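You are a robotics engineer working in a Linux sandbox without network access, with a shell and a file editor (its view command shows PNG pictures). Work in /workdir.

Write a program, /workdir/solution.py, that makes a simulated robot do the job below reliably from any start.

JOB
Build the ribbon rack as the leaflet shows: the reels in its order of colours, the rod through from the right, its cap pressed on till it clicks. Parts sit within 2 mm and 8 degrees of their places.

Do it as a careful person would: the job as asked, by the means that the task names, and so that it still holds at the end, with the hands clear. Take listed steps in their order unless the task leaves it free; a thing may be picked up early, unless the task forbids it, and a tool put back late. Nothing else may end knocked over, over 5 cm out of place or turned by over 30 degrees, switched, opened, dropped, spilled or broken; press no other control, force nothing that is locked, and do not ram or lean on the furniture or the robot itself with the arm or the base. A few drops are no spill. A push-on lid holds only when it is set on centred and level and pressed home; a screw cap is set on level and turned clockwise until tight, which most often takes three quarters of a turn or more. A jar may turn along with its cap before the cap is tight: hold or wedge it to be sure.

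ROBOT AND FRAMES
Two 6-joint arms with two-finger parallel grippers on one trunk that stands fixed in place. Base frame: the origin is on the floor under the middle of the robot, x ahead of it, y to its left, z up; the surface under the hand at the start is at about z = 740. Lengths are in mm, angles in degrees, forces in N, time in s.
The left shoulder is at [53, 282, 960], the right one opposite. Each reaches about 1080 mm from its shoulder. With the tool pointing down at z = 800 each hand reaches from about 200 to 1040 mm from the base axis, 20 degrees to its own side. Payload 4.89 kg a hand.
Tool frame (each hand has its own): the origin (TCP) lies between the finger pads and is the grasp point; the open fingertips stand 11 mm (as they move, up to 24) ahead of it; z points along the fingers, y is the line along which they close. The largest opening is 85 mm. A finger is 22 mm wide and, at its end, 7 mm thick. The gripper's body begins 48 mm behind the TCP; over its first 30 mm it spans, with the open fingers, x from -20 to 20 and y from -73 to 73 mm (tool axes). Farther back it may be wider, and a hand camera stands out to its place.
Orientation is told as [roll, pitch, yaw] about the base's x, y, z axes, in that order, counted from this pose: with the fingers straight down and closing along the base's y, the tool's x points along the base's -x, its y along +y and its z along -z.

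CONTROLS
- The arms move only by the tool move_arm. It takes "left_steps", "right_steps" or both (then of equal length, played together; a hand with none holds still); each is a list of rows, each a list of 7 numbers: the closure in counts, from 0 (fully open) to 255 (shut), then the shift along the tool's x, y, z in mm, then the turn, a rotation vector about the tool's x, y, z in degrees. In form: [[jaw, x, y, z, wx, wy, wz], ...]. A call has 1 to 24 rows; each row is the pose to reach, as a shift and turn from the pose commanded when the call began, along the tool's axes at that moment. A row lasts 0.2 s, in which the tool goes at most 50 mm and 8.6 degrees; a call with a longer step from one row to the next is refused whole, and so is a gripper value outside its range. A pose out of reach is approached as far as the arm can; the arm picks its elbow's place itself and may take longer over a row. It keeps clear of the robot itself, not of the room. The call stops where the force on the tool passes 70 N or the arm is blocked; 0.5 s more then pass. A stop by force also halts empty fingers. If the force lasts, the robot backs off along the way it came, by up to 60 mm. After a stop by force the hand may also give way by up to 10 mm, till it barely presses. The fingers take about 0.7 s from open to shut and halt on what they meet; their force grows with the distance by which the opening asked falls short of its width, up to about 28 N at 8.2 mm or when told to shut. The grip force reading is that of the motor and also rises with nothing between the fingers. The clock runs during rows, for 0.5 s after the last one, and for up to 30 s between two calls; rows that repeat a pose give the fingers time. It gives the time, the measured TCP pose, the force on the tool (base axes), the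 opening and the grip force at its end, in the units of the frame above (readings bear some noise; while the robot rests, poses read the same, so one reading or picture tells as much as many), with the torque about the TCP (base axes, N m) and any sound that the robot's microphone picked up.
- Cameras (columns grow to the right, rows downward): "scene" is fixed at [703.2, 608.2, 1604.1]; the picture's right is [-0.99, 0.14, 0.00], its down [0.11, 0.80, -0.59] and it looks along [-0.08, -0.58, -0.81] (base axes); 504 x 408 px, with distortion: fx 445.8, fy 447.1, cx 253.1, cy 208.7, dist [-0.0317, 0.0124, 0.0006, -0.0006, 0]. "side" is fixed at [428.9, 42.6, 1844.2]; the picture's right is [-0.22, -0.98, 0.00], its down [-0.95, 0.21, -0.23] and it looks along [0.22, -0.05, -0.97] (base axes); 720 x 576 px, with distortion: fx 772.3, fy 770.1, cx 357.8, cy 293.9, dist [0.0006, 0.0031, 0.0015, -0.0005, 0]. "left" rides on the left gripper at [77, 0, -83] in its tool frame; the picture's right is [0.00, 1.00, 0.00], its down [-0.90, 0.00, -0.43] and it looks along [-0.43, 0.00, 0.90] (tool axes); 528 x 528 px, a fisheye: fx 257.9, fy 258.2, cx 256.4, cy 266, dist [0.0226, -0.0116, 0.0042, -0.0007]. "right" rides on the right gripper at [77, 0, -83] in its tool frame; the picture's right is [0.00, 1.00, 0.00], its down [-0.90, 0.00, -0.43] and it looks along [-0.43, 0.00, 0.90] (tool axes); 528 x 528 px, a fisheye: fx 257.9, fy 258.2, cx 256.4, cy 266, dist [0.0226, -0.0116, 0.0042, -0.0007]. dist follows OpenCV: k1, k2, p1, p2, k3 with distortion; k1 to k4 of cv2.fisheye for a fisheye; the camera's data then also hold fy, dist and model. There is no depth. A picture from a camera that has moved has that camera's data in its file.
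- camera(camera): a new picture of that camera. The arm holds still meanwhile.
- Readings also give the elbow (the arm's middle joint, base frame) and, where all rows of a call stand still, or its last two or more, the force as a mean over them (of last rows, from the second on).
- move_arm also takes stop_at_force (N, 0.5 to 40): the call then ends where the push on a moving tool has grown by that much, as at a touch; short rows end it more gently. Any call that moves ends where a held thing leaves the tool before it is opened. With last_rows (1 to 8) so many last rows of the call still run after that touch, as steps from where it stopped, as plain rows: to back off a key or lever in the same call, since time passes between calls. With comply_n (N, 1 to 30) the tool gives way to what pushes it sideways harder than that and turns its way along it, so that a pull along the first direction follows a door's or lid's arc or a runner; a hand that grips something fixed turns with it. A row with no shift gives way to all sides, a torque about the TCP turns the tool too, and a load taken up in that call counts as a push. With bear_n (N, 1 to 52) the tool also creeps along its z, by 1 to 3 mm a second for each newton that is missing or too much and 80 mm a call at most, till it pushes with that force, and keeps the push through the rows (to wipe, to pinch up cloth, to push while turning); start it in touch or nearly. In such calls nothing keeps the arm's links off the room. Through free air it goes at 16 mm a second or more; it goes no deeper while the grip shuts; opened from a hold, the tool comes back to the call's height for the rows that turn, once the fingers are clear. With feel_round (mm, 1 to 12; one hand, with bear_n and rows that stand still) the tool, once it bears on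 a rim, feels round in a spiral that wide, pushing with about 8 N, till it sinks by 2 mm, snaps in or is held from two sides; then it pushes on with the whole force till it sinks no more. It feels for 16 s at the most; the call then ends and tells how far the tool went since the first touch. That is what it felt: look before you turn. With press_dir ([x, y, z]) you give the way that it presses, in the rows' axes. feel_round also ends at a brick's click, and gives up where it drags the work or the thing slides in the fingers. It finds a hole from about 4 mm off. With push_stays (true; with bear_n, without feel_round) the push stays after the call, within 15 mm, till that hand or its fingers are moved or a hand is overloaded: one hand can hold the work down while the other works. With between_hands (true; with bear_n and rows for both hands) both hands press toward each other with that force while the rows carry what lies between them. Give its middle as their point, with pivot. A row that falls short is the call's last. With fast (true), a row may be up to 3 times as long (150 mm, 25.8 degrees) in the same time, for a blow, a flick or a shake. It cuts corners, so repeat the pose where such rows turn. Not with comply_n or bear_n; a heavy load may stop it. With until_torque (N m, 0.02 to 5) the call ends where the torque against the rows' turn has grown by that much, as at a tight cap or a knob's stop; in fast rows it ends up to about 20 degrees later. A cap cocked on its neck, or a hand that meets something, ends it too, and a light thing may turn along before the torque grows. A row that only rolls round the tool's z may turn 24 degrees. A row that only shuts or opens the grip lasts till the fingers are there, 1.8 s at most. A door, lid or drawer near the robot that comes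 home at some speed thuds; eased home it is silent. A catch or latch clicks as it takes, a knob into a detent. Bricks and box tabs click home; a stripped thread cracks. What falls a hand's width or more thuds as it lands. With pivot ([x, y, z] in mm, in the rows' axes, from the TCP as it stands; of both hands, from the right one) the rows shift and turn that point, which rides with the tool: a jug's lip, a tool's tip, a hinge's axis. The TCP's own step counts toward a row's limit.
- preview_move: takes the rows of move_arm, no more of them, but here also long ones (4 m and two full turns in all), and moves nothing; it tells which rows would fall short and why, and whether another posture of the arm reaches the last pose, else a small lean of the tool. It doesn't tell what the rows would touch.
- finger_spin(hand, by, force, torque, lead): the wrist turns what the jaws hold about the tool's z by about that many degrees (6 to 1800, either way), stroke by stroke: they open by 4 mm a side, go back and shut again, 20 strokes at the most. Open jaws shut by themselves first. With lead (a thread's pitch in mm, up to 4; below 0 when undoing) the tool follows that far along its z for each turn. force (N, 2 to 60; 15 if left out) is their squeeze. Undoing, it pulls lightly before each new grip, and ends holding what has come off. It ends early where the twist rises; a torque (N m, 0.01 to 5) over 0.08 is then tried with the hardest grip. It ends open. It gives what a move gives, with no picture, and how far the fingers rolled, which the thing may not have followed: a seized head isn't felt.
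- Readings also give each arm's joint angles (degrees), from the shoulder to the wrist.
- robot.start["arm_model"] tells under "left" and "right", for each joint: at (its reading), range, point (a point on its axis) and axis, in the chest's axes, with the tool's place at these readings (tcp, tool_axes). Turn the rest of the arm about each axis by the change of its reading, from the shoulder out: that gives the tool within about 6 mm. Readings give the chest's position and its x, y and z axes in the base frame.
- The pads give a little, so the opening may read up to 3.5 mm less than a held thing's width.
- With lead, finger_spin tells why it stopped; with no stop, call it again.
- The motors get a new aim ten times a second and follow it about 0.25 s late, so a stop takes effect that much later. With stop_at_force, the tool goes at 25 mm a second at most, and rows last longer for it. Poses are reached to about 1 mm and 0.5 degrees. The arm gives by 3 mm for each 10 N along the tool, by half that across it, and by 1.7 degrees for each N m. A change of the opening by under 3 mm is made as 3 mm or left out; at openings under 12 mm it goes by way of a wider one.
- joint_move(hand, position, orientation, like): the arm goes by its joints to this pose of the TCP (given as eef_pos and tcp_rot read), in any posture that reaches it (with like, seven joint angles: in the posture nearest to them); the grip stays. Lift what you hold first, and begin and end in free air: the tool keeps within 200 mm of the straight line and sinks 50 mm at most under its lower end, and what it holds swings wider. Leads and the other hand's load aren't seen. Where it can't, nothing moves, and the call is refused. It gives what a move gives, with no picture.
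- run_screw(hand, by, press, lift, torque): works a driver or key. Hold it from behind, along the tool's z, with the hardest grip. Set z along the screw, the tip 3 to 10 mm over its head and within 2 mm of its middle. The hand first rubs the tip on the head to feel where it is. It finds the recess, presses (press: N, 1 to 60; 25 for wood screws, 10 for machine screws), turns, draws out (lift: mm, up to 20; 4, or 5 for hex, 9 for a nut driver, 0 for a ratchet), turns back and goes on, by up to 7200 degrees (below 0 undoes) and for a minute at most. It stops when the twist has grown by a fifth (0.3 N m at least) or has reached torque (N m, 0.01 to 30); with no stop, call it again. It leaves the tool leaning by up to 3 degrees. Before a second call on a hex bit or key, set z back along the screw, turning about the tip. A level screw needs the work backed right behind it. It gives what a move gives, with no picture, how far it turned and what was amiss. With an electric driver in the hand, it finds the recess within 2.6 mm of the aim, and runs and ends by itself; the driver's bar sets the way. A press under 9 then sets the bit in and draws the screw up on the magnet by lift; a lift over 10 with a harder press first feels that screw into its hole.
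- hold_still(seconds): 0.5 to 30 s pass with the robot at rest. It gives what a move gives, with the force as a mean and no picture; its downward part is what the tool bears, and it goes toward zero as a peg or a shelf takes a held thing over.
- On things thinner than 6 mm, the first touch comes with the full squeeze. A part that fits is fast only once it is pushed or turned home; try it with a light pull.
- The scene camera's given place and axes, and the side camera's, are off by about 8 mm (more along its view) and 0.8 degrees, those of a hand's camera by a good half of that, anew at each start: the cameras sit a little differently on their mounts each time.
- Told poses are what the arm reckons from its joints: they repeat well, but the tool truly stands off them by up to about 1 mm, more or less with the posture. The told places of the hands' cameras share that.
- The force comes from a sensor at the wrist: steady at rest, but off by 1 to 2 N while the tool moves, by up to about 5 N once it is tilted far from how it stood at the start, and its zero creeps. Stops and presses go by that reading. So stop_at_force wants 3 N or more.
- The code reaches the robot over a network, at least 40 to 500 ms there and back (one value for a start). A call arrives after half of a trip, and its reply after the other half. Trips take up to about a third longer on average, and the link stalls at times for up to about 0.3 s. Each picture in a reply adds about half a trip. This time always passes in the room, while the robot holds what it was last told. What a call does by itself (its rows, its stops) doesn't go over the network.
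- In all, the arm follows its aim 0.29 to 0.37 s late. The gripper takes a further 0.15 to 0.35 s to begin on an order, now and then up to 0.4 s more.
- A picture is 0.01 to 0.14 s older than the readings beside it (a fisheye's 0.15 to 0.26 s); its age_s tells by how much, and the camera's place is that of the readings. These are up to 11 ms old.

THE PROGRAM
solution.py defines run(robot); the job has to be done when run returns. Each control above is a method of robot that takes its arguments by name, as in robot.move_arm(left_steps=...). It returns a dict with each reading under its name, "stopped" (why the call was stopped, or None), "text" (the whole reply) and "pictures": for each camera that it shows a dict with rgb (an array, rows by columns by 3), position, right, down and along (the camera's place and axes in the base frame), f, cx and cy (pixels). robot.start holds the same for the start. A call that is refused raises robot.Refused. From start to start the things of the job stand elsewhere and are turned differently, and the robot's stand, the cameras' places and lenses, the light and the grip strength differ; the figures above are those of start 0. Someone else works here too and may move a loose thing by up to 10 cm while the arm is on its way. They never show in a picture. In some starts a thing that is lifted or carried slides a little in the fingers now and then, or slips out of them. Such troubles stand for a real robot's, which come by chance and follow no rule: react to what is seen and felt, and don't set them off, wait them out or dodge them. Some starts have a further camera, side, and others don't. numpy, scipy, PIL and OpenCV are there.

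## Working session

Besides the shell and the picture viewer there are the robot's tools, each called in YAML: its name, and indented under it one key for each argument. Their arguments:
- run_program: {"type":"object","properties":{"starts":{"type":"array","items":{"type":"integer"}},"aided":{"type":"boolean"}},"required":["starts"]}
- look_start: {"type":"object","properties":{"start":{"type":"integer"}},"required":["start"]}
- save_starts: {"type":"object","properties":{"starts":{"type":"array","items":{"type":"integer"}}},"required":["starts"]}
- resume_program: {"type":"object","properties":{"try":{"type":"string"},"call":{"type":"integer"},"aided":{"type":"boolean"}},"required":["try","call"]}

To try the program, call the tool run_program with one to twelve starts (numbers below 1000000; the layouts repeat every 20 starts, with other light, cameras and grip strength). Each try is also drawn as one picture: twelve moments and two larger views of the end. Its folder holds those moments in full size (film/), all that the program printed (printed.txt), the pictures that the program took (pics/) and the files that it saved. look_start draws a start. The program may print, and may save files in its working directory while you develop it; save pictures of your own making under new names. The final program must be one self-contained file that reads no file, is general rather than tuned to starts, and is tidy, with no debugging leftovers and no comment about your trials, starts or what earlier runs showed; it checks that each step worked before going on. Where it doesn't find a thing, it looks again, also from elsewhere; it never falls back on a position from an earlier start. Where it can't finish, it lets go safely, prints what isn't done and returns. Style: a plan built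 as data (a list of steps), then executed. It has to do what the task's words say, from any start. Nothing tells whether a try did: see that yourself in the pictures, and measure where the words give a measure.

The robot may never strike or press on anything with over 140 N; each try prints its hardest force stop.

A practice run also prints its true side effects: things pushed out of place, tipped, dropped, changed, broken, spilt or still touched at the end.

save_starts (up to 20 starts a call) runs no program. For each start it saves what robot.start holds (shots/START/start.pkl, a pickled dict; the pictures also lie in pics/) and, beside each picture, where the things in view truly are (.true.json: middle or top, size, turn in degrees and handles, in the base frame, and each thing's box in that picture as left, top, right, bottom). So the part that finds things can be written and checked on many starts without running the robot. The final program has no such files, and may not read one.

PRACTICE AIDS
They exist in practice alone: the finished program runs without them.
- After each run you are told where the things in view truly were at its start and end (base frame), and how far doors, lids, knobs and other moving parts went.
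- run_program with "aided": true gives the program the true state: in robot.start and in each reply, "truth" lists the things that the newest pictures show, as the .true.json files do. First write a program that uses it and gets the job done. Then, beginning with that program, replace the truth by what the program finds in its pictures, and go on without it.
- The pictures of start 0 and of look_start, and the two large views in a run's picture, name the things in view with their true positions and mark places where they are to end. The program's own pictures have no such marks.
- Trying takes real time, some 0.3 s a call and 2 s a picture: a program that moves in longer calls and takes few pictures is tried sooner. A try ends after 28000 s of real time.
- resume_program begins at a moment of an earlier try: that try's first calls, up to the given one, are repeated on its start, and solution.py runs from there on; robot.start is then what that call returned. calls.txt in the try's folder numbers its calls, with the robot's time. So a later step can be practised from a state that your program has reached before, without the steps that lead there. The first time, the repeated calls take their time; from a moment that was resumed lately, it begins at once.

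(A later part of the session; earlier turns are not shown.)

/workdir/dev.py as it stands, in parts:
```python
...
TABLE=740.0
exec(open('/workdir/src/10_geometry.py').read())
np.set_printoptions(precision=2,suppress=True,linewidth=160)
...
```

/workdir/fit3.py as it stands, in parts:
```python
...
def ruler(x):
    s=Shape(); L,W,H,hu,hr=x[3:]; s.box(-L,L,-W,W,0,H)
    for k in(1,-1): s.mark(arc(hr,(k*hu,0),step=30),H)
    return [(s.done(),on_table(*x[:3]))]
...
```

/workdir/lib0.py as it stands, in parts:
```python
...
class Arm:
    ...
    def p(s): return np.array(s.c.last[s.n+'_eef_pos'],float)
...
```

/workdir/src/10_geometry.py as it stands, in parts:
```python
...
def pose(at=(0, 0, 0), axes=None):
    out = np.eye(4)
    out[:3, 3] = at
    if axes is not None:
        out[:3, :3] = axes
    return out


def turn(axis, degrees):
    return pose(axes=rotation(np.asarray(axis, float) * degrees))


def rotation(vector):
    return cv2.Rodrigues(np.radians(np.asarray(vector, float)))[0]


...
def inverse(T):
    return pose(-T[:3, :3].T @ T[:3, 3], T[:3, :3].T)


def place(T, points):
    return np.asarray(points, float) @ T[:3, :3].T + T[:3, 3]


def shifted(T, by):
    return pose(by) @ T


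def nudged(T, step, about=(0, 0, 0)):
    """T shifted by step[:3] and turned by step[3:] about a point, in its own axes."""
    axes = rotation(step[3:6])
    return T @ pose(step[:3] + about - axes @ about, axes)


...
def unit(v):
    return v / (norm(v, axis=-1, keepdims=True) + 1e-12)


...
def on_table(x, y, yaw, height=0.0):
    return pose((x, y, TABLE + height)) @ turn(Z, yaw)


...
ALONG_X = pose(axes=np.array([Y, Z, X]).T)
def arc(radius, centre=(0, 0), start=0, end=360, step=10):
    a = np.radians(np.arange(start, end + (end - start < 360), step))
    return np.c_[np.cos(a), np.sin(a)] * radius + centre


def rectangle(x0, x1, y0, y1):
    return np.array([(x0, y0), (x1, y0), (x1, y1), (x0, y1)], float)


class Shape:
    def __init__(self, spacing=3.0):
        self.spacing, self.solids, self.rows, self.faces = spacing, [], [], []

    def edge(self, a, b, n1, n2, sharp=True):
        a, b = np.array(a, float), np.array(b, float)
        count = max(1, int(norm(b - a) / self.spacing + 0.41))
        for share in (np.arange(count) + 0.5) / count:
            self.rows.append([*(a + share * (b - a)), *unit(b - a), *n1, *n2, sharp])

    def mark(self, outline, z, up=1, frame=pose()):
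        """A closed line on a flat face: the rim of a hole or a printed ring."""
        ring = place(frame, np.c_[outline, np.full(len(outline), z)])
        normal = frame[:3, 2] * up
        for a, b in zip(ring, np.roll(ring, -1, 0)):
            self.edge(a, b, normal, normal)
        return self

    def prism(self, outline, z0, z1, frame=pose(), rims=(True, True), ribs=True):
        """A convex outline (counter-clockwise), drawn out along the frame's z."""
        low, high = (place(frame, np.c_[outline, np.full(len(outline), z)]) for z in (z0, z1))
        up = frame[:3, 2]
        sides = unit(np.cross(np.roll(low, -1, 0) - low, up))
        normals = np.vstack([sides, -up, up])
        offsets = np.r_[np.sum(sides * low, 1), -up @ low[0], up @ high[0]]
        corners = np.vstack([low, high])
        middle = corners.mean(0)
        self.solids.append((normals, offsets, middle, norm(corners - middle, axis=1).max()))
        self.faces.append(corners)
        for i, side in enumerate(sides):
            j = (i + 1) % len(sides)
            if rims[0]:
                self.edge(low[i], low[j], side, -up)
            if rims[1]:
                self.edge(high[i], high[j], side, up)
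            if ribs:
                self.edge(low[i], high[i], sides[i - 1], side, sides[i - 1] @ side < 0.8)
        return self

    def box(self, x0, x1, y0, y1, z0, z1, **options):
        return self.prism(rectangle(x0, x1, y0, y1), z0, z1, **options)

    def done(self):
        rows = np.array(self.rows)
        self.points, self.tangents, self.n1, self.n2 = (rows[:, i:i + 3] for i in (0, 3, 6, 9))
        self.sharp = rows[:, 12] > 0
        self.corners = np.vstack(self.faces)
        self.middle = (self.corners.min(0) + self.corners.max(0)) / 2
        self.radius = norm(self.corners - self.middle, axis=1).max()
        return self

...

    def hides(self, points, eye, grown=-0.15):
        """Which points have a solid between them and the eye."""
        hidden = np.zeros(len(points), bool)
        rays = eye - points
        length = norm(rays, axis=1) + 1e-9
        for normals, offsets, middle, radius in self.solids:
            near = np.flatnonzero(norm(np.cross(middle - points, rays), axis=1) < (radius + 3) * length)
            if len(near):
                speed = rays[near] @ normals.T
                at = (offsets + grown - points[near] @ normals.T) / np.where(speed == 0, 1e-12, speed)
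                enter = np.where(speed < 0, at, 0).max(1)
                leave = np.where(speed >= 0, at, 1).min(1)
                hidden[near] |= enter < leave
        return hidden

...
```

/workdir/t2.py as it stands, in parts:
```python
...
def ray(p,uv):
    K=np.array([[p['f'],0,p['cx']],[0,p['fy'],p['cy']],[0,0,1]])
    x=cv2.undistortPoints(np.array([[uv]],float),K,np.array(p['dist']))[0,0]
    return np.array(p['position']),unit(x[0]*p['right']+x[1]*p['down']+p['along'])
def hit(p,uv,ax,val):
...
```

View /workdir/v/a.png

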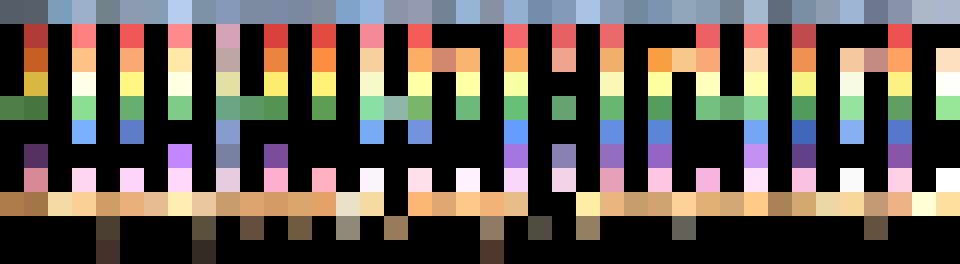

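```bash
cd /workdir; cat > src/00_head.py <<'EOF'
"""Builds the ribbon rack: cheeks, dividers, reels, rod, cap and ruler.

Each part has a known shape. It is found by fitting that shape to the hand
cameras' pictures, taken with a grip that also suits its seat, measured in the
fingers beside the rack, and let in under a force guard. A part that is not
where it was, or that leaves the fingers, is searched for and taken again.
The job itself is the list PLAN at the end of the file.
"""
import itertools
from dataclasses import dataclass, field

import cv2
import numpy as np
from numpy.linalg import norm
from scipy.optimize import linear_sum_assignment
from scipy.spatial.transform import Rotation

TABLE = 740.0


class Setback(Exception):
    """Something did not go as planned; the step may be tried again."""


EOF
python3 - <<'EOF'
s=open('/workdir/src/10_geometry.py').read()
s=s.replace("""        self.corners = np.vstack(self.faces)
        self.middle = (self.corners.min(0) + self.corners.max(0)) / 2
""","""        self.corners = np.vstack(self.hulls)
        self.low, self.high = self.corners.min(0), self.corners.max(0)
        self.middle = (self.low + self.high) / 2
""").replace("self.faces","self.hulls")
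s=s.replace("""    def hides(self""","""    def filling(self, solids, count=90):
        \"\"\"Points spread through some of the solids.\"\"\"
        chance = np.random.default_rng(0)
        corners = np.vstack([self.hulls[i] for i in solids])
        points = chance.uniform(corners.min(0), corners.max(0), (40 * count, 3))
        inside = [(points @ self.solids[i][0].T < self.solids[i][1]).all(1) for i in solids]
        return points[np.any(inside, 0)][:count]

    def hides(self""")
s+='''

def clearance(moving, poses, fixed, at, reach=12.0):
    """Least distance between a shape at any of some poses and another shape, up to reach."""
    relative = inverse(at) @ np.asarray(poses)
    middles = relative[:, :3, :3] @ moving.middle + relative[:, :3, 3]
    outside = np.maximum(np.maximum(fixed.low - middles, middles - fixed.high), 0)
    relative = relative[norm(outside, axis=1) < moving.radius + reach]
    least = reach
    for solid, other, frames in ((fixed, moving, relative), (moving, fixed, np.linalg.inv(relative))):
        points = (other.points @ frames[:, :3, :3].transpose(0, 2, 1) + frames[:, None, :3, 3]).reshape(-1, 3)
        points = points[((points > solid.low - reach) & (points < solid.high + reach)).all(1)]
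        for (normals, offsets, _, _), hull in zip(solid.solids, solid.hulls):
            near = points[((points > hull.min(0) - reach) & (points < hull.max(0) + reach)).all(1)]
            if len(near):
                least = min(least, (near @ normals.T - offsets).max(1).min())
    return least


'''
open('/workdir/src/10_geometry.py','w').write(s)
EOF
cat > src/20_parts.py <<'EOF'
# --------------------------------------------------------------------------
# The kit. Rack axes: x along the rod from left to right, y to the back, z up.
# Every part is drawn as it sits in the rack, and is gripped along its y.
# --------------------------------------------------------------------------
PITCH = 31.8
AXIS_Y, AXIS_Z = 13.0, 50.0
SLOT_FLOOR, BASE_TOP, CRADLE_TOP = 8.0, 20.0, 36.0
CHEEK_X, CHEEK_FACE = 113.3, 117.8
PEG_X, PEG_Y, PEG_TOP = 90.0, -39.5, 30.0
ROD_LENGTH, KNOB_LENGTH, CAP_LENGTH = 254.0, 18.0, 22.0
HOLDER_SLOTS = [(46 * i - 69, 45 * j, 5) for i in range(4) for j in (-1, 1)]
HALF_TURN = turn(Z, 180)


def base_shape():
    shape = Shape(4).box(-127, 127, -53, 53, 0, BASE_TOP)
    slots = [((i - 2.5) * PITCH, 2.9) for i in range(6)] + [(-CHEEK_X, 4.9), (CHEEK_X, 4.9)]
    for x, half in slots:
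        shape.mark(rectangle(x - half, x + half, AXIS_Y - 24.4, AXIS_Y + 24.4), BASE_TOP)
    for bay, side in itertools.product(range(-3, 4), (1, -1)):
        wedge = np.array([(8.2, BASE_TOP), (24, BASE_TOP), (24, CRADLE_TOP - 0.2)])[::side]
        shape.prism(wedge * (side, 1) + (AXIS_Y, 0), bay * PITCH - 12, bay * PITCH + 12, ALONG_X,
                    lowest=BASE_TOP + 0.1)
    for x in (-PEG_X, PEG_X):
        shape.prism(arc(2.7, (x, PEG_Y), step=30), BASE_TOP, PEG_TOP, rims=(False, True))
    return shape.done()


def add_plate(shape, thickness, height, at=(0, 0, 0)):
    frame = pose(at) @ ALONG_X
    outline = np.vstack([[(-24, 0), (24, 0)], arc(24, (0, height - 24), 0, 180)])
    shape.prism(outline, -thickness / 2, thickness / 2, frame)
    for side in (1, -1):
        shape.mark(arc(4.75, (0, 42), step=30), side * thickness / 2, side, frame)
    return shape


def reel_shape():
    shape = Shape(4).prism(arc(27), -11, 11, ALONG_X)
    for side in (1, -1):
        shape.mark(arc(11, step=20), side * 11, side, ALONG_X)
        shape.mark(arc(6, step=30), side * 11, side, ALONG_X)
    return shape.done()


def cap_shape():
    shape = Shape().prism(arc(11.1, step=15), 2 - CAP_LENGTH, 0, ALONG_X, rims=(False, True))
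    shape.prism(arc(9, step=15), -CAP_LENGTH, 2 - CAP_LENGTH, ALONG_X, rims=(True, False), ribs=False)
    return shape.mark(arc(4.2, step=30), 0, 1, ALONG_X).done()


def rod_shape():
    shape = Shape().prism(arc(11, step=15), 0, KNOB_LENGTH - 2, ALONG_X, rims=(True, False))
    shape.prism(arc(9, step=15), KNOB_LENGTH - 2, KNOB_LENGTH, ALONG_X, rims=(False, True), ribs=False)
    shape.spacing = 6
    shape.prism(arc(4, step=22.5), 6 - ROD_LENGTH, 0, ALONG_X, rims=(False, False))
    shape.prism(arc(1.5, step=60), -ROD_LENGTH, 6 - ROD_LENGTH, ALONG_X, rims=(True, False), ribs=False)
    return shape.done()


def ruler_shape():
    shape = Shape(4).box(-100, 100, -9, 9, 0, 10)
    for x in (-PEG_X, PEG_X):
        shape.mark(arc(3.5, (x, 0), step=20), 10)
    return shape.done()


def holder_shape(plates=()):
    shape = Shape(5).box(-90, 90, -80, 80, 0, 15)
    for at in plates:
        add_plate(shape, 6, 68, at)
    return shape.done()


def stand_shape():
    shape = Shape(5).box(-91, 91, -12, 12, 0, 4)
    for x, y in itertools.product((-85, 85), (-8.2, 8.2)):
        shape.box(x - 6, x + 6, y - 3.8, y + 3.8, 4, 22)
    return shape.done()


def room_shape():
    """The leaflet on its easel, the wall and the sill, from the middle of the leaflet's foot."""
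    across = pose(axes=np.array([X, Z, -Y]).T)
    shape = Shape(8).prism(np.array([(0, 0), (195, 0), (195, 262), (149, 262)]), -210, 210, across)
    shape.spacing = 60
    return shape.box(195, 400, -700, 700, 0, 900).box(135, 200, -700, 700, 255, 380).done()


def fingertip(opening):
    """How far the fingertips stand ahead of the TCP."""
    return float(np.interp(opening, (0, 13, 35, 53, 70, 85), (24, 24.3, 23.3, 20.7, 16.5, 11)))


@functools.lru_cache(maxsize=None)
def gripper_shape(opening, camera=True):
    tip, g = fingertip(opening), opening / 2
    shape = Shape(4)
    for side in (1, -1):
        def mirrored(points):
            return (np.array(points, float) * (side, 1))[::side]
        shape.spacing = 3
        shape.prism(mirrored(rectangle(g, g + 7, tip - 38, tip)), -11, 11, ALONG_X)
        shape.prism(mirrored(rectangle(g + 7, g + 13.5, tip - 42, tip - 7)), -8, 8, ALONG_X)
        shape.spacing = 5
        linkage = cv2.convexHull(np.float32([(g + 1, tip - 38), (g + 13, tip - 38), (g + 34, tip - 44),
                                             (70, -72), (70, -96), (7, -96), (7, -64)]))[:, 0]
        shape.prism(mirrored(linkage), -19, 19, ALONG_X)
    shape.prism(np.array([(-43, -103), (43, -103), (43, -80), (22, -47), (-22, -47), (-43, -80)]), -16, 16, ALONG_X)
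    shape.spacing = 7
    shape.box(-57, -28, -19, 19, -122, -82)
    if camera:
        across = pose(axes=np.array([X, Z, -Y]).T)
        shape.prism(np.array([(37, -130), (76, -118), (102, -106), (92, -84), (37, -116)]), -14, 14, across)
    shape.spacing = 12
    return shape.prism(arc(39, step=20), -200, -102).done()


# Colour ranges against the table's: (red over blue), (green over both), (lightness), as logarithms.
PAINTS = {
    "table": ((-0.22, 0.17), (-0.07, 0.07), (-0.9, 0.6)),
    "paper": ((0.15, 0.55), (-0.08, 0.1), (0.08, 2)),
    "wood": ((0.4, 1.7), (-0.05, 0.22), (-1.3, 2)),
    "pale": ((0.4, 1.15), (-0.02, 0.17), (-0.9, 2)),
    "dark": ((0.38, 1.5), (-0.2, 0.05), (-3, -0.05)),
    "brass": ((0.35, 1.8), (0.04, 0.5), (-0.7, 2)),
    "red": ((0.5, 2.5), (-1, -0.16), (-2, 0.3)),
    "orange": ((0.6, 2.8), (-0.14, 0.25), (-1.6, 2)),
    "yellow": ((0.35, 2.5), (0.08, 1), (-1.2, 2)),
    "green": ((-0.2, 0.6), (0.16, 1.2), (-2, 2)),
    "blue": ((-1.6, -0.25), (-0.2, 0.1), (-2, 2)),
    "purple": ((-0.3, 0.25), (-1.2, -0.14), (-2, 0.2)),
    "pink": ((0.25, 0.75), (-0.45, -0.06), (-0.7, 2)),
}


@dataclass(eq=False)
class Kind:
    shape: Shape
    rests: list                     # the poses in which it can lie on a table
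    painted: tuple = (0,)           # which of its solids show its paint
    width: float = 0.0              # between the pads
    face: tuple = (0, 0, 0, 0)      # x and z ranges over which the pads can bear
    holds: tuple = ()               # points to hold it by, the best first
    bite: float = 10.0              # how far the fingertips reach past such a point
    round: bool = False             # the same all round its x axis
    reversible: bool = False        # fits its seat either way round
    entry: float = 0.0              # from this height over its seat it is guided by the rack
    free_fall: float = 0.0          # it may be let go this far over its seat
    filling: np.ndarray = field(init=False)

    def __post_init__(self):
        self.filling = self.shape.filling(self.painted)


def lying(height, tilt=90):
    return pose((0, 0, height)) @ turn(Y, -tilt)


def plate_kind(thickness, height):
    return Kind(add_plate(Shape(), thickness, height).done(), [lying(thickness / 2), pose()], width=48,
                face=(-thickness / 2, thickness / 2, 1, height - 24), bite=5,
                holds=[(0, 0, z) for z in (34.5, 38, 31, 24, 14)], reversible=True, entry=12, free_fall=6)


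BASE = Kind(base_shape(), [pose()], width=48, face=(-12, 12, 21, 35), holds=[(0, AXIS_Y, 28)], bite=6)
CHEEK = plate_kind(9, 78)
DIVIDER = plate_kind(5, 66)
REEL = Kind(reel_shape(), [lying(11), lying(27, 0)], width=54, face=(-11, 11, 0, 0), holds=[(0, 0, 0)],
            bite=12, round=True, reversible=True, free_fall=1)
ROD = Kind(rod_shape(), [lying(20, 0), lying(11, 1.6)], width=8, face=(-240, -2, 0, 0),
           holds=[(x, 0, 0) for x in (-62, -75, -90, -125)], bite=9, round=True)
CAP = Kind(cap_shape(), [lying(0, -90), lying(11, 0), lying(CAP_LENGTH)], width=22, face=(-20, 0, 0, 0),
           holds=[(-14, 0, 0), (-11, 0, 0)], bite=8, round=True)
RULER = Kind(ruler_shape(), [pose()], width=18, face=(-95, 95, 0.5, 10), bite=4,
             holds=[(x, 0, 5) for x in (0, -30, 30)], reversible=True, entry=10, free_fall=1)
FULL_HOLDER = Kind(holder_shape(HOLDER_SLOTS), [pose()], painted=range(1, 9))
HOLDER = Kind(holder_shape(), [pose()])
STAND = Kind(stand_shape(), [pose()])
ROOM = Kind(room_shape(), [pose()])


@dataclass(eq=False)
class Thing:
    name: str
    kind: Kind
    paint: str = None
    pose: np.ndarray = None         # None while it is not known where it is
    last_seen: np.ndarray = None
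    seat: np.ndarray = None         # its place in the rack, once it sits there

    @property
    def shape(self):
        return self.kind.shape

    @property
    def middle(self):
        return place(self.pose, self.shape.middle)


EOF
sed -i 's/^import itertools/import functools\nimport itertools/' src/00_head.py
python3 - <<'EOF'
s=open('/workdir/src/10_geometry.py').read()
s=s.replace("ribs=True):\n        \"\"\"A convex","ribs=True, lowest=-np.inf):\n        \"\"\"A convex")
s=s.replace("""            if rims[0]:
                self.edge(low[i], low[j], side, -up)
            if rims[1]:
                self.edge(high[i], high[j], side, up)
            if ribs:
""","""            raised = max(low[i, 2], low[j, 2]) > lowest
            if rims[0] and raised:
                self.edge(low[i], low[j], side, -up)
            if rims[1] and raised:
                self.edge(high[i], high[j], side, up)
            if ribs and low[i, 2] > lowest:
""")
open('/workdir/src/10_geometry.py','w').write(s)
EOF
cat > src/30_vision.py <<'EOF'
# --------------------------------------------------------------------------
# Vision: fisheye views, fitting shapes to their edges, searching for parts
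# --------------------------------------------------------------------------
CAMERA = pose((77, 0, -83)) @ turn(Y, -25.45) @ turn(Z, 90)
GAMMA = 2.2
EXACT = np.full(6, 1e-3)
RESTING = np.array([4, 4, 0.15, 0.1, 0.1, 4])
LOOSE = np.array([4, 4, 4, 6, 6, 6])


def sample(image, pixels, how=cv2.INTER_LINEAR):
    """The image's values at an array of pixel positions; 0 outside."""
    flat = pixels.reshape(-1, 2).astype(np.float32)
    padded = np.pad(flat, ((0, -len(flat) % 512 + 512), (0, 0))).reshape(-1, 512, 2)
    values = cv2.remap(image, padded, None, how)
    return values.reshape(-1, *image.shape[2:])[:len(flat)].reshape(pixels.shape[:-1] + image.shape[2:])


class View:
    """One picture of a hand's camera."""

    def __init__(self, hand, picture):
        self.hand, self.rgb = hand, np.asarray(picture["rgb"])
        axes = np.array([picture["right"], picture["down"], picture["along"]], float).T
        self.told = pose(picture["position"], Rotation.from_matrix(axes).as_matrix())
        self.focal = np.array([picture["f"], picture["fy"]])
        self.centre = np.array([picture["cx"], picture["cy"]])
        self.lens = np.asarray(picture["dist"], float)
        self.opening = round(hand.width)
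        self.linear = cv2.GaussianBlur((self.rgb / np.float32(255)) ** GAMMA, (0, 0), 0.6)
        self.fields = {}

    @property
    def tool(self):
        return shifted(self.told @ inverse(CAMERA), self.hand.offset)

    @property
    def frame(self):
        return shifted(self.told @ self.hand.mount, self.hand.offset)

    @property
    def eye(self):
        return self.frame[:3, 3]

    def project(self, points, frame=None):
        local = place(inverse(self.frame if frame is None else frame), points)
        radius = np.hypot(local[..., 0], local[..., 1]) + 1e-9
        angle = np.arctan2(radius, local[..., 2])
        bent = angle * np.polyval(np.r_[self.lens[::-1], 1], np.minimum(angle, 1.5) ** 2)
        return local[..., :2] * (bent / radius)[..., None] * self.focal + self.centre

    def cover(self, shape, at, grown=0):
        """A mask of the pixels that a shape takes up."""
        mask = np.zeros(self.rgb.shape[:2], np.uint8)
        share = np.linspace(0, 1, 5)[:, None, None]
        for hull in shape.hulls:
            ends = np.roll(hull, 1, 0), np.roll(hull, len(hull) // 2, 0)
            points = np.vstack([hull + share * (end - hull) for end in ends]).reshape(-1, 3)
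            pixels = self.project(place(at, points)).round().astype(np.int32)
            if norm(pixels - self.centre, axis=1).min() < 300:
                cv2.fillConvexPoly(mask, cv2.convexHull(pixels), 1)
        return cv2.dilate(mask, np.ones((2 * grown + 1,) * 2, np.uint8)) > 0

    @functools.cached_property
    def open(self):
        """1 where the picture shows the room rather than the fingers or the lens's rim."""
        rows, columns = np.indices(self.rgb.shape[:2])
        inside = np.hypot(columns - self.centre[0], rows - self.centre[1]) < 255
        inside[:6] = inside[-6:] = inside[:, :6] = inside[:, -6:] = False
        fingers = self.cover(gripper_shape(self.opening, False), self.tool, 5)
        return (inside & ~fingers).astype(np.float32)

    @functools.cached_property
    def tones(self):
        """Log colour of each pixel against the table's."""
        red, green, blue = np.log(255 * self.linear ** (1 / GAMMA) + 4).transpose(2, 0, 1)
        tones = np.dstack([red - blue, green - (red + blue) / 2, (red + green + blue) / 3])
        seen = tones[::3, ::3][self.open[::3, ::3] > 0]
        seen = seen[(np.abs(seen[:, 1]) < 0.1) & (seen[:, 2] > 3.7)]
        bluish = seen[seen[:, 0] <= min(np.percentile(seen[:, 0], 8) + 0.2, -0.06)]
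        return tones - (np.median(bluish, 0) if len(bluish) > 200 else np.float32([-0.28, 0, 5]))

    def likeness(self, paint):
        """0 to 1 for each pixel: how well it suits the paint."""
        low, high = np.float32(PAINTS[paint]).T
        inside = np.minimum(self.tones - low, high - self.tones) / np.float32([0.1, 0.05, 0.2])
        return np.clip(0.5 + inside.min(2), 0, 1)

    def edge_field(self, blur):
        """Strength times doubled direction of the picture's edges."""
        if blur not in self.fields:
            picture = 40 * np.log(255 * self.linear ** (1 / GAMMA) + 25)
            gx, gy = (cv2.Sobel(picture, cv2.CV_32F, *order) / 8 for order in ((1, 0), (0, 1)))
            doubled = np.dstack([(gx * gx - gy * gy).sum(2), 2 * (gx * gy).sum(2)])
            doubled *= (self.open / (np.hypot(doubled[..., 0], doubled[..., 1]) + 2.5))[..., None]
            self.fields[blur] = cv2.GaussianBlur(doubled, (0, 0), blur) * np.float32(0.75 + blur / 4)
        return self.fields[blur]

    def shown(self, shape, at, others):
        """Indices of a shape's edge samples that nothing hides here."""
        index = shape.outline(place(inverse(at), self.eye))
        pixels = self.project(place(at, shape.points[index]))
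        index = index[(norm(pixels - self.centre, axis=1) < 245) & (pixels.min(1) > 8)]
        fingers = gripper_shape(self.opening, False), self.tool, 1.5
        for other, where, grown in [fingers] + [(*entry, 0.2) for entry in others]:
            back = inverse(where)
            points = place(back @ at, shape.points[index])
            index = index[~other.hides(points, place(back, self.eye), grown)]
        return index

    def nearest_edges(self, pixels, normals, span):
        """Offset and strength of the best edge along each normal."""
        steps = np.arange(-span - 1, span + 1.01, 0.5)
        along = normals[:, ::-1] * (1, -1)
        line = pixels[:, None] + steps[:, None] * normals[:, None]
        profile = sum(sample(self.linear, line + k * along[:, None], cv2.INTER_CUBIC) for k in (-1, 0, 1)) / 3
        seen = 255 * np.maximum(profile, 0) ** (1 / GAMMA)
        slope, strength = (norm(p[:, 2:] - p[:, :-2], axis=2) for p in (profile, seen))
        peaks = (slope[:, 1:-1] >= slope[:, :-2]) & (slope[:, 1:-1] >= slope[:, 2:])
        merit = strength[:, 1:-1] * peaks * np.exp(-(steps[2:-2] / span) ** 2)
        rows, best = np.arange(len(pixels)), merit.argmax(1) + 1
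        before, top, after = (slope[rows, best + k] for k in (-1, 0, 1))
        offset = steps[best + 1] + (before - after) / (4 * (before - 2 * top + after) - 1e-9)
        contrast = strength[rows, best] * 150 / (seen[rows, best + 1].mean(1) + 50)
        return np.clip(offset, -span, span), contrast * (merit.max(1) > 0)


@dataclass
class Guess:
    """A shape's pose, with its leeway in mm and degrees along the given axes."""
    shape: Shape
    pose: np.ndarray
    leeway: np.ndarray
    axes: np.ndarray = field(default_factory=lambda: np.eye(3))
    pivot: np.ndarray = None
    quality: float = 0.0
    support: int = 0

    def __post_init__(self):
        if self.pivot is None:
            self.pivot = place(self.pose, self.shape.middle)


def fit(views, guesses, others=(), spans=(5, 3, 2, 1.5), calibrate=None):
    """Moves the guesses till their edges lie on the pictures' edges.

    With calibrate (a hand), its camera's mounting and its offset are fitted too.
    """
    first_view = 6 * len(guesses)
    leeway = [g.leeway for g in guesses] + [np.full(3 * len(views), 0.3 if len(views) > 1 else 1e-3)]
    if calibrate:
        leeway.append([4, 4, 4, 0.5, 0.5, 0.5, 2, 2, 2])
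    prior = np.concatenate(leeway) ** -2.0
    total = np.zeros(len(prior))
    for span in spans:
        blocks = []
        for (v, view), (k, guess) in itertools.product(enumerate(views), enumerate(guesses)):
            hiders = list(others) + [(g.shape, g.pose) for g in guesses if g is not guess]
            index = view.shown(guess.shape, guess.pose, hiders)
            if not len(index):
                continue
            own = slice(first_view + 3 * v, first_view + 3 * v + 3)
            frame = shifted(view.frame, total[own])
            points = place(guess.pose, guess.shape.points[index])
            pixels = view.project(points, frame)
            slopes = np.stack([view.project(points + 0.01 * e, frame) - pixels for e in np.eye(3)], 2) * 100
            along = np.einsum("nij,nj->ni", slopes, guess.shape.tangents[index] @ guess.pose[:3, :3].T)
            normals = unit(along[:, ::-1] * (1, -1))
            offset, contrast = view.nearest_edges(pixels, normals, span)
            pull = np.einsum("ni,nij->nj", normals, slopes)
            rows = np.zeros((len(index), len(prior)))
            rows[:, 6 * k:6 * k + 3] = pull @ guess.axes
            rows[:, 6 * k + 3:6 * k + 6] = np.radians(np.cross(points - guess.pivot, pull)) @ guess.axes
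            rows[:, own] = -pull
            if calibrate:
                twist = np.radians(np.cross(points - frame[:3, 3], pull))
                rows[:, -9:] = -np.hstack([pull @ frame[:3, :3], twist @ frame[:3, :3], pull])
            trust = np.clip((contrast - 3) / 12, 0, 1) * np.clip(norm(along, axis=1), 0, 1)
            blocks.append((rows, offset, trust, contrast, np.full(len(index), k)))
        if not blocks:
            return
        rows, offset, trust, contrast, owner = (np.concatenate(column) for column in zip(*blocks))
        step = np.zeros(len(prior))
        for scale in np.geomspace(span / 2, span / 5, 6):
            weight = trust / (1 + ((offset - rows @ step) / scale) ** 2) ** 2 / 0.5 ** 2
            system = rows.T @ (rows * weight[:, None]) + np.diag(prior)
            step = np.linalg.solve(system, rows.T @ (weight * offset) - prior * total)
        total += step
        matched = (np.abs(offset - rows @ step) < 0.7) & (contrast > 5)
        for k, guess in enumerate(guesses):
            shift, spin = step[6 * k:6 * k + 6].reshape(2, 3) @ guess.axes.T
            guess.pose = pose(guess.pivot + shift, rotation(spin)) @ shifted(guess.pose, -guess.pivot)
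            guess.pivot = guess.pivot + shift
            guess.support = int(matched[owner == k].sum())
            guess.quality = guess.support / max(np.sum(owner == k), 20)
        if calibrate:
            calibrate.mount = nudged(calibrate.mount, step[-9:-3])
            calibrate.offset = calibrate.offset + step[-3:]


class TableMap:
    """Pictures laid flat on a level plane: rows along x, columns along y."""
    CELL, ORIGIN, SIZE = 2.0, np.array([100.0, -860.0]), (560, 860)

    @classmethod
    def of(cls, views, images, height):
        cells = np.indices(cls.SIZE).transpose(1, 2, 0) * cls.CELL + cls.ORIGIN
        points = np.dstack([cells, np.full(cls.SIZE, TABLE + height)])
        total, weights = 0, 1e-3
        for view, image in zip(views, images):
            pixels = view.project(points)
            weight = sample(view.open, pixels) * (300 / norm(points - view.eye, axis=2)) ** 6
            total, weights = total + weight * sample(image, pixels), weights + weight
        return (total / weights).astype(np.float32)

    @classmethod
    def area(cls, x0, x1, y0, y1):
        mask = np.zeros(cls.SIZE, bool)
        (r0, c0), (r1, c1) = np.maximum((np.array([[x0, y0], [x1, y1]]) - cls.ORIGIN) / cls.CELL, 0).astype(int)
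        mask[r0:r1, c0:c1] = True
        return mask

    @classmethod
    def mean(cls, values, length, width):
        size = int(width / cls.CELL) | 1, int(length / cls.CELL) | 1
        return cv2.boxFilter(values, -1, size, borderType=cv2.BORDER_CONSTANT)

    @classmethod
    def peaks(cls, values, count, apart, least=-np.inf):
        values, found = values.copy(), []
        while len(found) < count and values.max() > least:
            row, column = np.unravel_index(values.argmax(), values.shape)
            found.append(np.array([row, column]) * cls.CELL + cls.ORIGIN)
            cv2.circle(values, (int(column), int(row)), int(apart / cls.CELL), -1e9, -1)
        return found


class Search:
    """Looks for one thing in some views, where the known things don't explain them."""

    def __init__(self, thing, views, known):
        self.kind, self.views = thing.kind, views
        self.others = [(t.shape, t.pose) for t in known]
        self.chance = np.random.default_rng(1)
        self.evidence, self.novel = [], []
        for view in views:
            taken = np.zeros(view.open.shape, bool)
            lines = np.ones(view.open.shape, np.float32)
            for other in known:
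                taken |= view.cover(other.shape, other.pose, 2)
                index = other.shape.outline(place(inverse(other.pose), view.eye))
                for pixel in view.project(place(other.pose, other.shape.points[index])):
                    cv2.circle(lines, tuple(int(round(c)) for c in pixel), 3, 0.35, -1)
            suits = 2 * view.likeness(thing.paint) - 1
            suits = np.where(taken, np.minimum(suits, 0.15), suits) * view.open
            self.evidence.append(cv2.GaussianBlur(suits, (0, 0), 1.5))
            self.novel.append(lines[..., None])
        stride = len(self.kind.shape.points) // 700 + 1
        self.some = self.chance.permutation(len(self.kind.shape.points))[::stride]

    def spots(self, area, count):
        """The likeliest places within an area of the table map."""
        filling = self.kind.filling
        size = np.sort(np.ptp(filling, axis=0))
        height = min(place(rest, filling)[:, 2].mean() for rest in self.kind.rests)
        votes = TableMap.of(self.views, [np.maximum(e, 0) for e in self.evidence], height)
        votes = TableMap.mean(votes * area, size[1], size[1])
        return TableMap.peaks(votes, count, max(size[1], 30), 0.06)

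    def score(self, poses, blur, chosen):
        shape, some = self.kind.shape, self.some
        axes, origins = poses[:, :3, :3], poses[:, :3, 3]
        total, seen = np.zeros(len(poses)), np.zeros(len(poses))
        for v in chosen:
            view = self.views[v]
            pixels = view.project(self.kind.filling @ axes.transpose(0, 2, 1) + origins[:, None])
            seen += sample(view.open, pixels).mean(1)
            total += 0.5 * sample(self.evidence[v], pixels).mean(1)
            eyes = np.einsum("nij,ni->nj", axes, view.eye - origins)
            f1, f2 = (eyes @ n[some].T - np.sum(n[some] * shape.points[some], 1) for n in (shape.n1, shape.n2))
            owner, index = np.nonzero(np.where(shape.sharp[some], np.maximum(f1, f2) > 15, f1 * f2 < 0))
            points = np.einsum("nij,nj->ni", axes[owner], shape.points[some[index]]) + origins[owner]
            pixels = view.project(points)
            ahead = points + np.einsum("nij,nj->ni", axes[owner], shape.tangents[some[index]])
            dx, dy = unit(view.project(ahead) - pixels).T
            edges = sample(view.edge_field(blur) * self.novel[v], pixels)
            agreement = edges[:, 0] * (dy * dy - dx * dx) - edges[:, 1] * 2 * dx * dy
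            total += np.bincount(owner, agreement, len(poses)) / (np.bincount(owner, None, len(poses)) + 5)
        return total / np.maximum(seen, 0.8 * len(chosen))

    def jitter(self, poses, mm, degrees, resting):
        count = len(poses)
        free = np.array([[1, 1, 0], [0, 0, 1]]) if resting else np.ones((2, 3))
        spin = Rotation.from_rotvec(self.chance.normal(0, degrees, (count, 3)) * free[1], degrees=True).as_matrix()
        centre = self.kind.filling.mean(0)
        pivots = poses[:, :3, :3] @ centre + poses[:, :3, 3] + self.chance.normal(0, mm, (count, 3)) * free[0]
        out = poses.copy()
        out[:, :3, :3] = spin @ poses[:, :3, :3]
        out[:, :3, 3] = pivots - out[:, :3, :3] @ centre
        return out

    def best_views(self, point, count):
        ring = point + np.c_[arc(30, step=45), np.zeros(8)]
        merit = [sample(v.open, v.project(ring)).mean() ** 2 / norm(v.eye - point) for v in self.views]
        return [v for v in np.argsort(merit)[::-1][:count] if merit[v] >= 0.6 * max(merit)]

    def at(self, spot, rests):
        """The best fit near a spot: in one of the rests, or in any pose if there are none."""
        shape, centre = self.kind.shape, self.kind.filling.mean(0)
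        chosen = self.best_views(np.r_[spot, TABLE + 20], 2 if rests else 3)
        spread = np.ptp(self.kind.filling, axis=0).max() / 7 + 2
        if rests:
            seeds = [on_table(*spot, yaw) @ shifted(rest, -place(rest, centre) * (1, 1, 0))
                     for rest in rests for yaw in range(0, 360, 3)]
            seeds = self.jitter(np.array(seeds * 6), spread, 2, True)
        else:
            seeds = np.tile(pose(np.r_[spot, TABLE + 40] - centre), (5000, 1, 1))
            seeds = self.jitter(seeds, np.array([spread, spread, 22]), 300, False)
        scores = np.concatenate([self.score(part, 3, chosen) for part in np.array_split(seeds, len(seeds) // 500)])
        climbers, reference = [], shape.middle + np.array([[0, 0, 0], [40, 0, 0], [0, 0, 40 * (not self.kind.round)]])
        for seed in seeds[np.argsort(-scores)]:
            if all(norm(place(seed, reference) - place(c, reference), axis=1).max() > 20 for c in climbers):
                climbers.append(seed)
            if len(climbers) == (8 if rests else 20):
                break
        climbers = np.array(climbers)
        for mm in np.geomspace(spread, 0.5, 9 if rests else 16):
            trials = self.jitter(np.repeat(climbers, 30, 0), mm, np.degrees(mm / shape.radius), bool(rests))
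            trials[::30] = climbers
            scores = self.score(trials, 3 if mm > 2 else 1, chosen).reshape(-1, 30)
            climbers = trials.reshape(-1, 30, 4, 4)[np.arange(len(climbers)), scores.argmax(1)]
        guesses = [Guess(shape, c, RESTING if rests else LOOSE) for c in climbers[np.argsort(-scores.max(1))[:3]]]
        for guess in guesses:
            fit([self.views[v] for v in chosen], [guess], self.others, (3, 2, 1.5))
            guess.merit = self.score(guess.pose[None], 1, chosen)[0] + guess.quality
        return max(guesses, key=lambda g: g.merit)


def find_table(views):
    """Middle of the table top, and middle of the leaflet's foot."""
    blue = TableMap.of(views, [2 * v.likeness("table") - 1 for v in views], 0)
    paper = TableMap.of(views, [2 * v.likeness("paper") - 1 for v in views], 0)
    middle, = TableMap.peaks(TableMap.mean(blue, 800, 1200), 1, 0)
    strip = TableMap.mean(paper - blue, 20, 420)
    rise = np.roll(strip, -5, 0) - np.roll(strip, 5, 0)
    foot, = TableMap.peaks(rise * TableMap.area(middle[0], middle[0] + 330, middle[1] - 300, middle[1] + 300), 1, 0)
    return middle, foot


def reel_spots(views, area, count):
    """Places where a white label shows round a dark hole."""
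    white = TableMap.of(views, [v.tones[..., 2] + v.tones[..., 0] * 0 for v in views], 22)
    radius = np.hypot(*(np.indices((15, 15)) - 7)) * TableMap.CELL
    label, hole = (radius > 6.5) & (radius < 10.5), radius < 4.5
    quarters = [label & np.roll(np.indices((15, 15))[axis] * sign >= 7 * sign, 0) for axis in (0, 1) for sign in (1, -1)]
    rings = [cv2.filter2D(white, -1, np.float32(q / q.sum() - hole / hole.sum())) for q in quarters]
    return TableMap.peaks(np.min(rings, 0) * area, count, 45, 0.1)


EOF
cat > build.py <<'EOF'
import glob,sys
s=''.join(open(f).read() for f in sorted(glob.glob('/workdir/src/*.py')))
open('/workdir/prog.py','w').write(s)
if len(sys.argv)>1:
    open('/workdir/solution.py','w').write(s if sys.argv[1]=='final' else s+'\n\n'+open(sys.argv[1]).read())
EOF
python3 build.py; time python3 -c "
import prog as p
for k in 'BASE CHEEK DIVIDER REEL ROD CAP RULER FULL_HOLDER STAND ROOM'.split(): K=getattr(p,k); print(k,len(K.shape.points),len(K.filling),end='; ')
print(len(p.gripper_shape(50).points)); print(p.CAMERA.round(3))"
```

```text
BASE 996 90; CHEEK 227 90; DIVIDER 190 90; REEL 312 90; ROD 830 90; CAP 228 90; RULER 260 90; FULL_HOLDER 1380 90; STAND 280 90; ROOM 678 90; 1088
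[[  0.     -0.903  -0.43   77.   ]
 [  1.      0.      0.      0.   ]
 [  0.     -0.43    0.903 -83.   ]
 [  0.      0.      0.      1.   ]]
real	0m0.557s
user	0m0.589s
sys	0m0.079s
```

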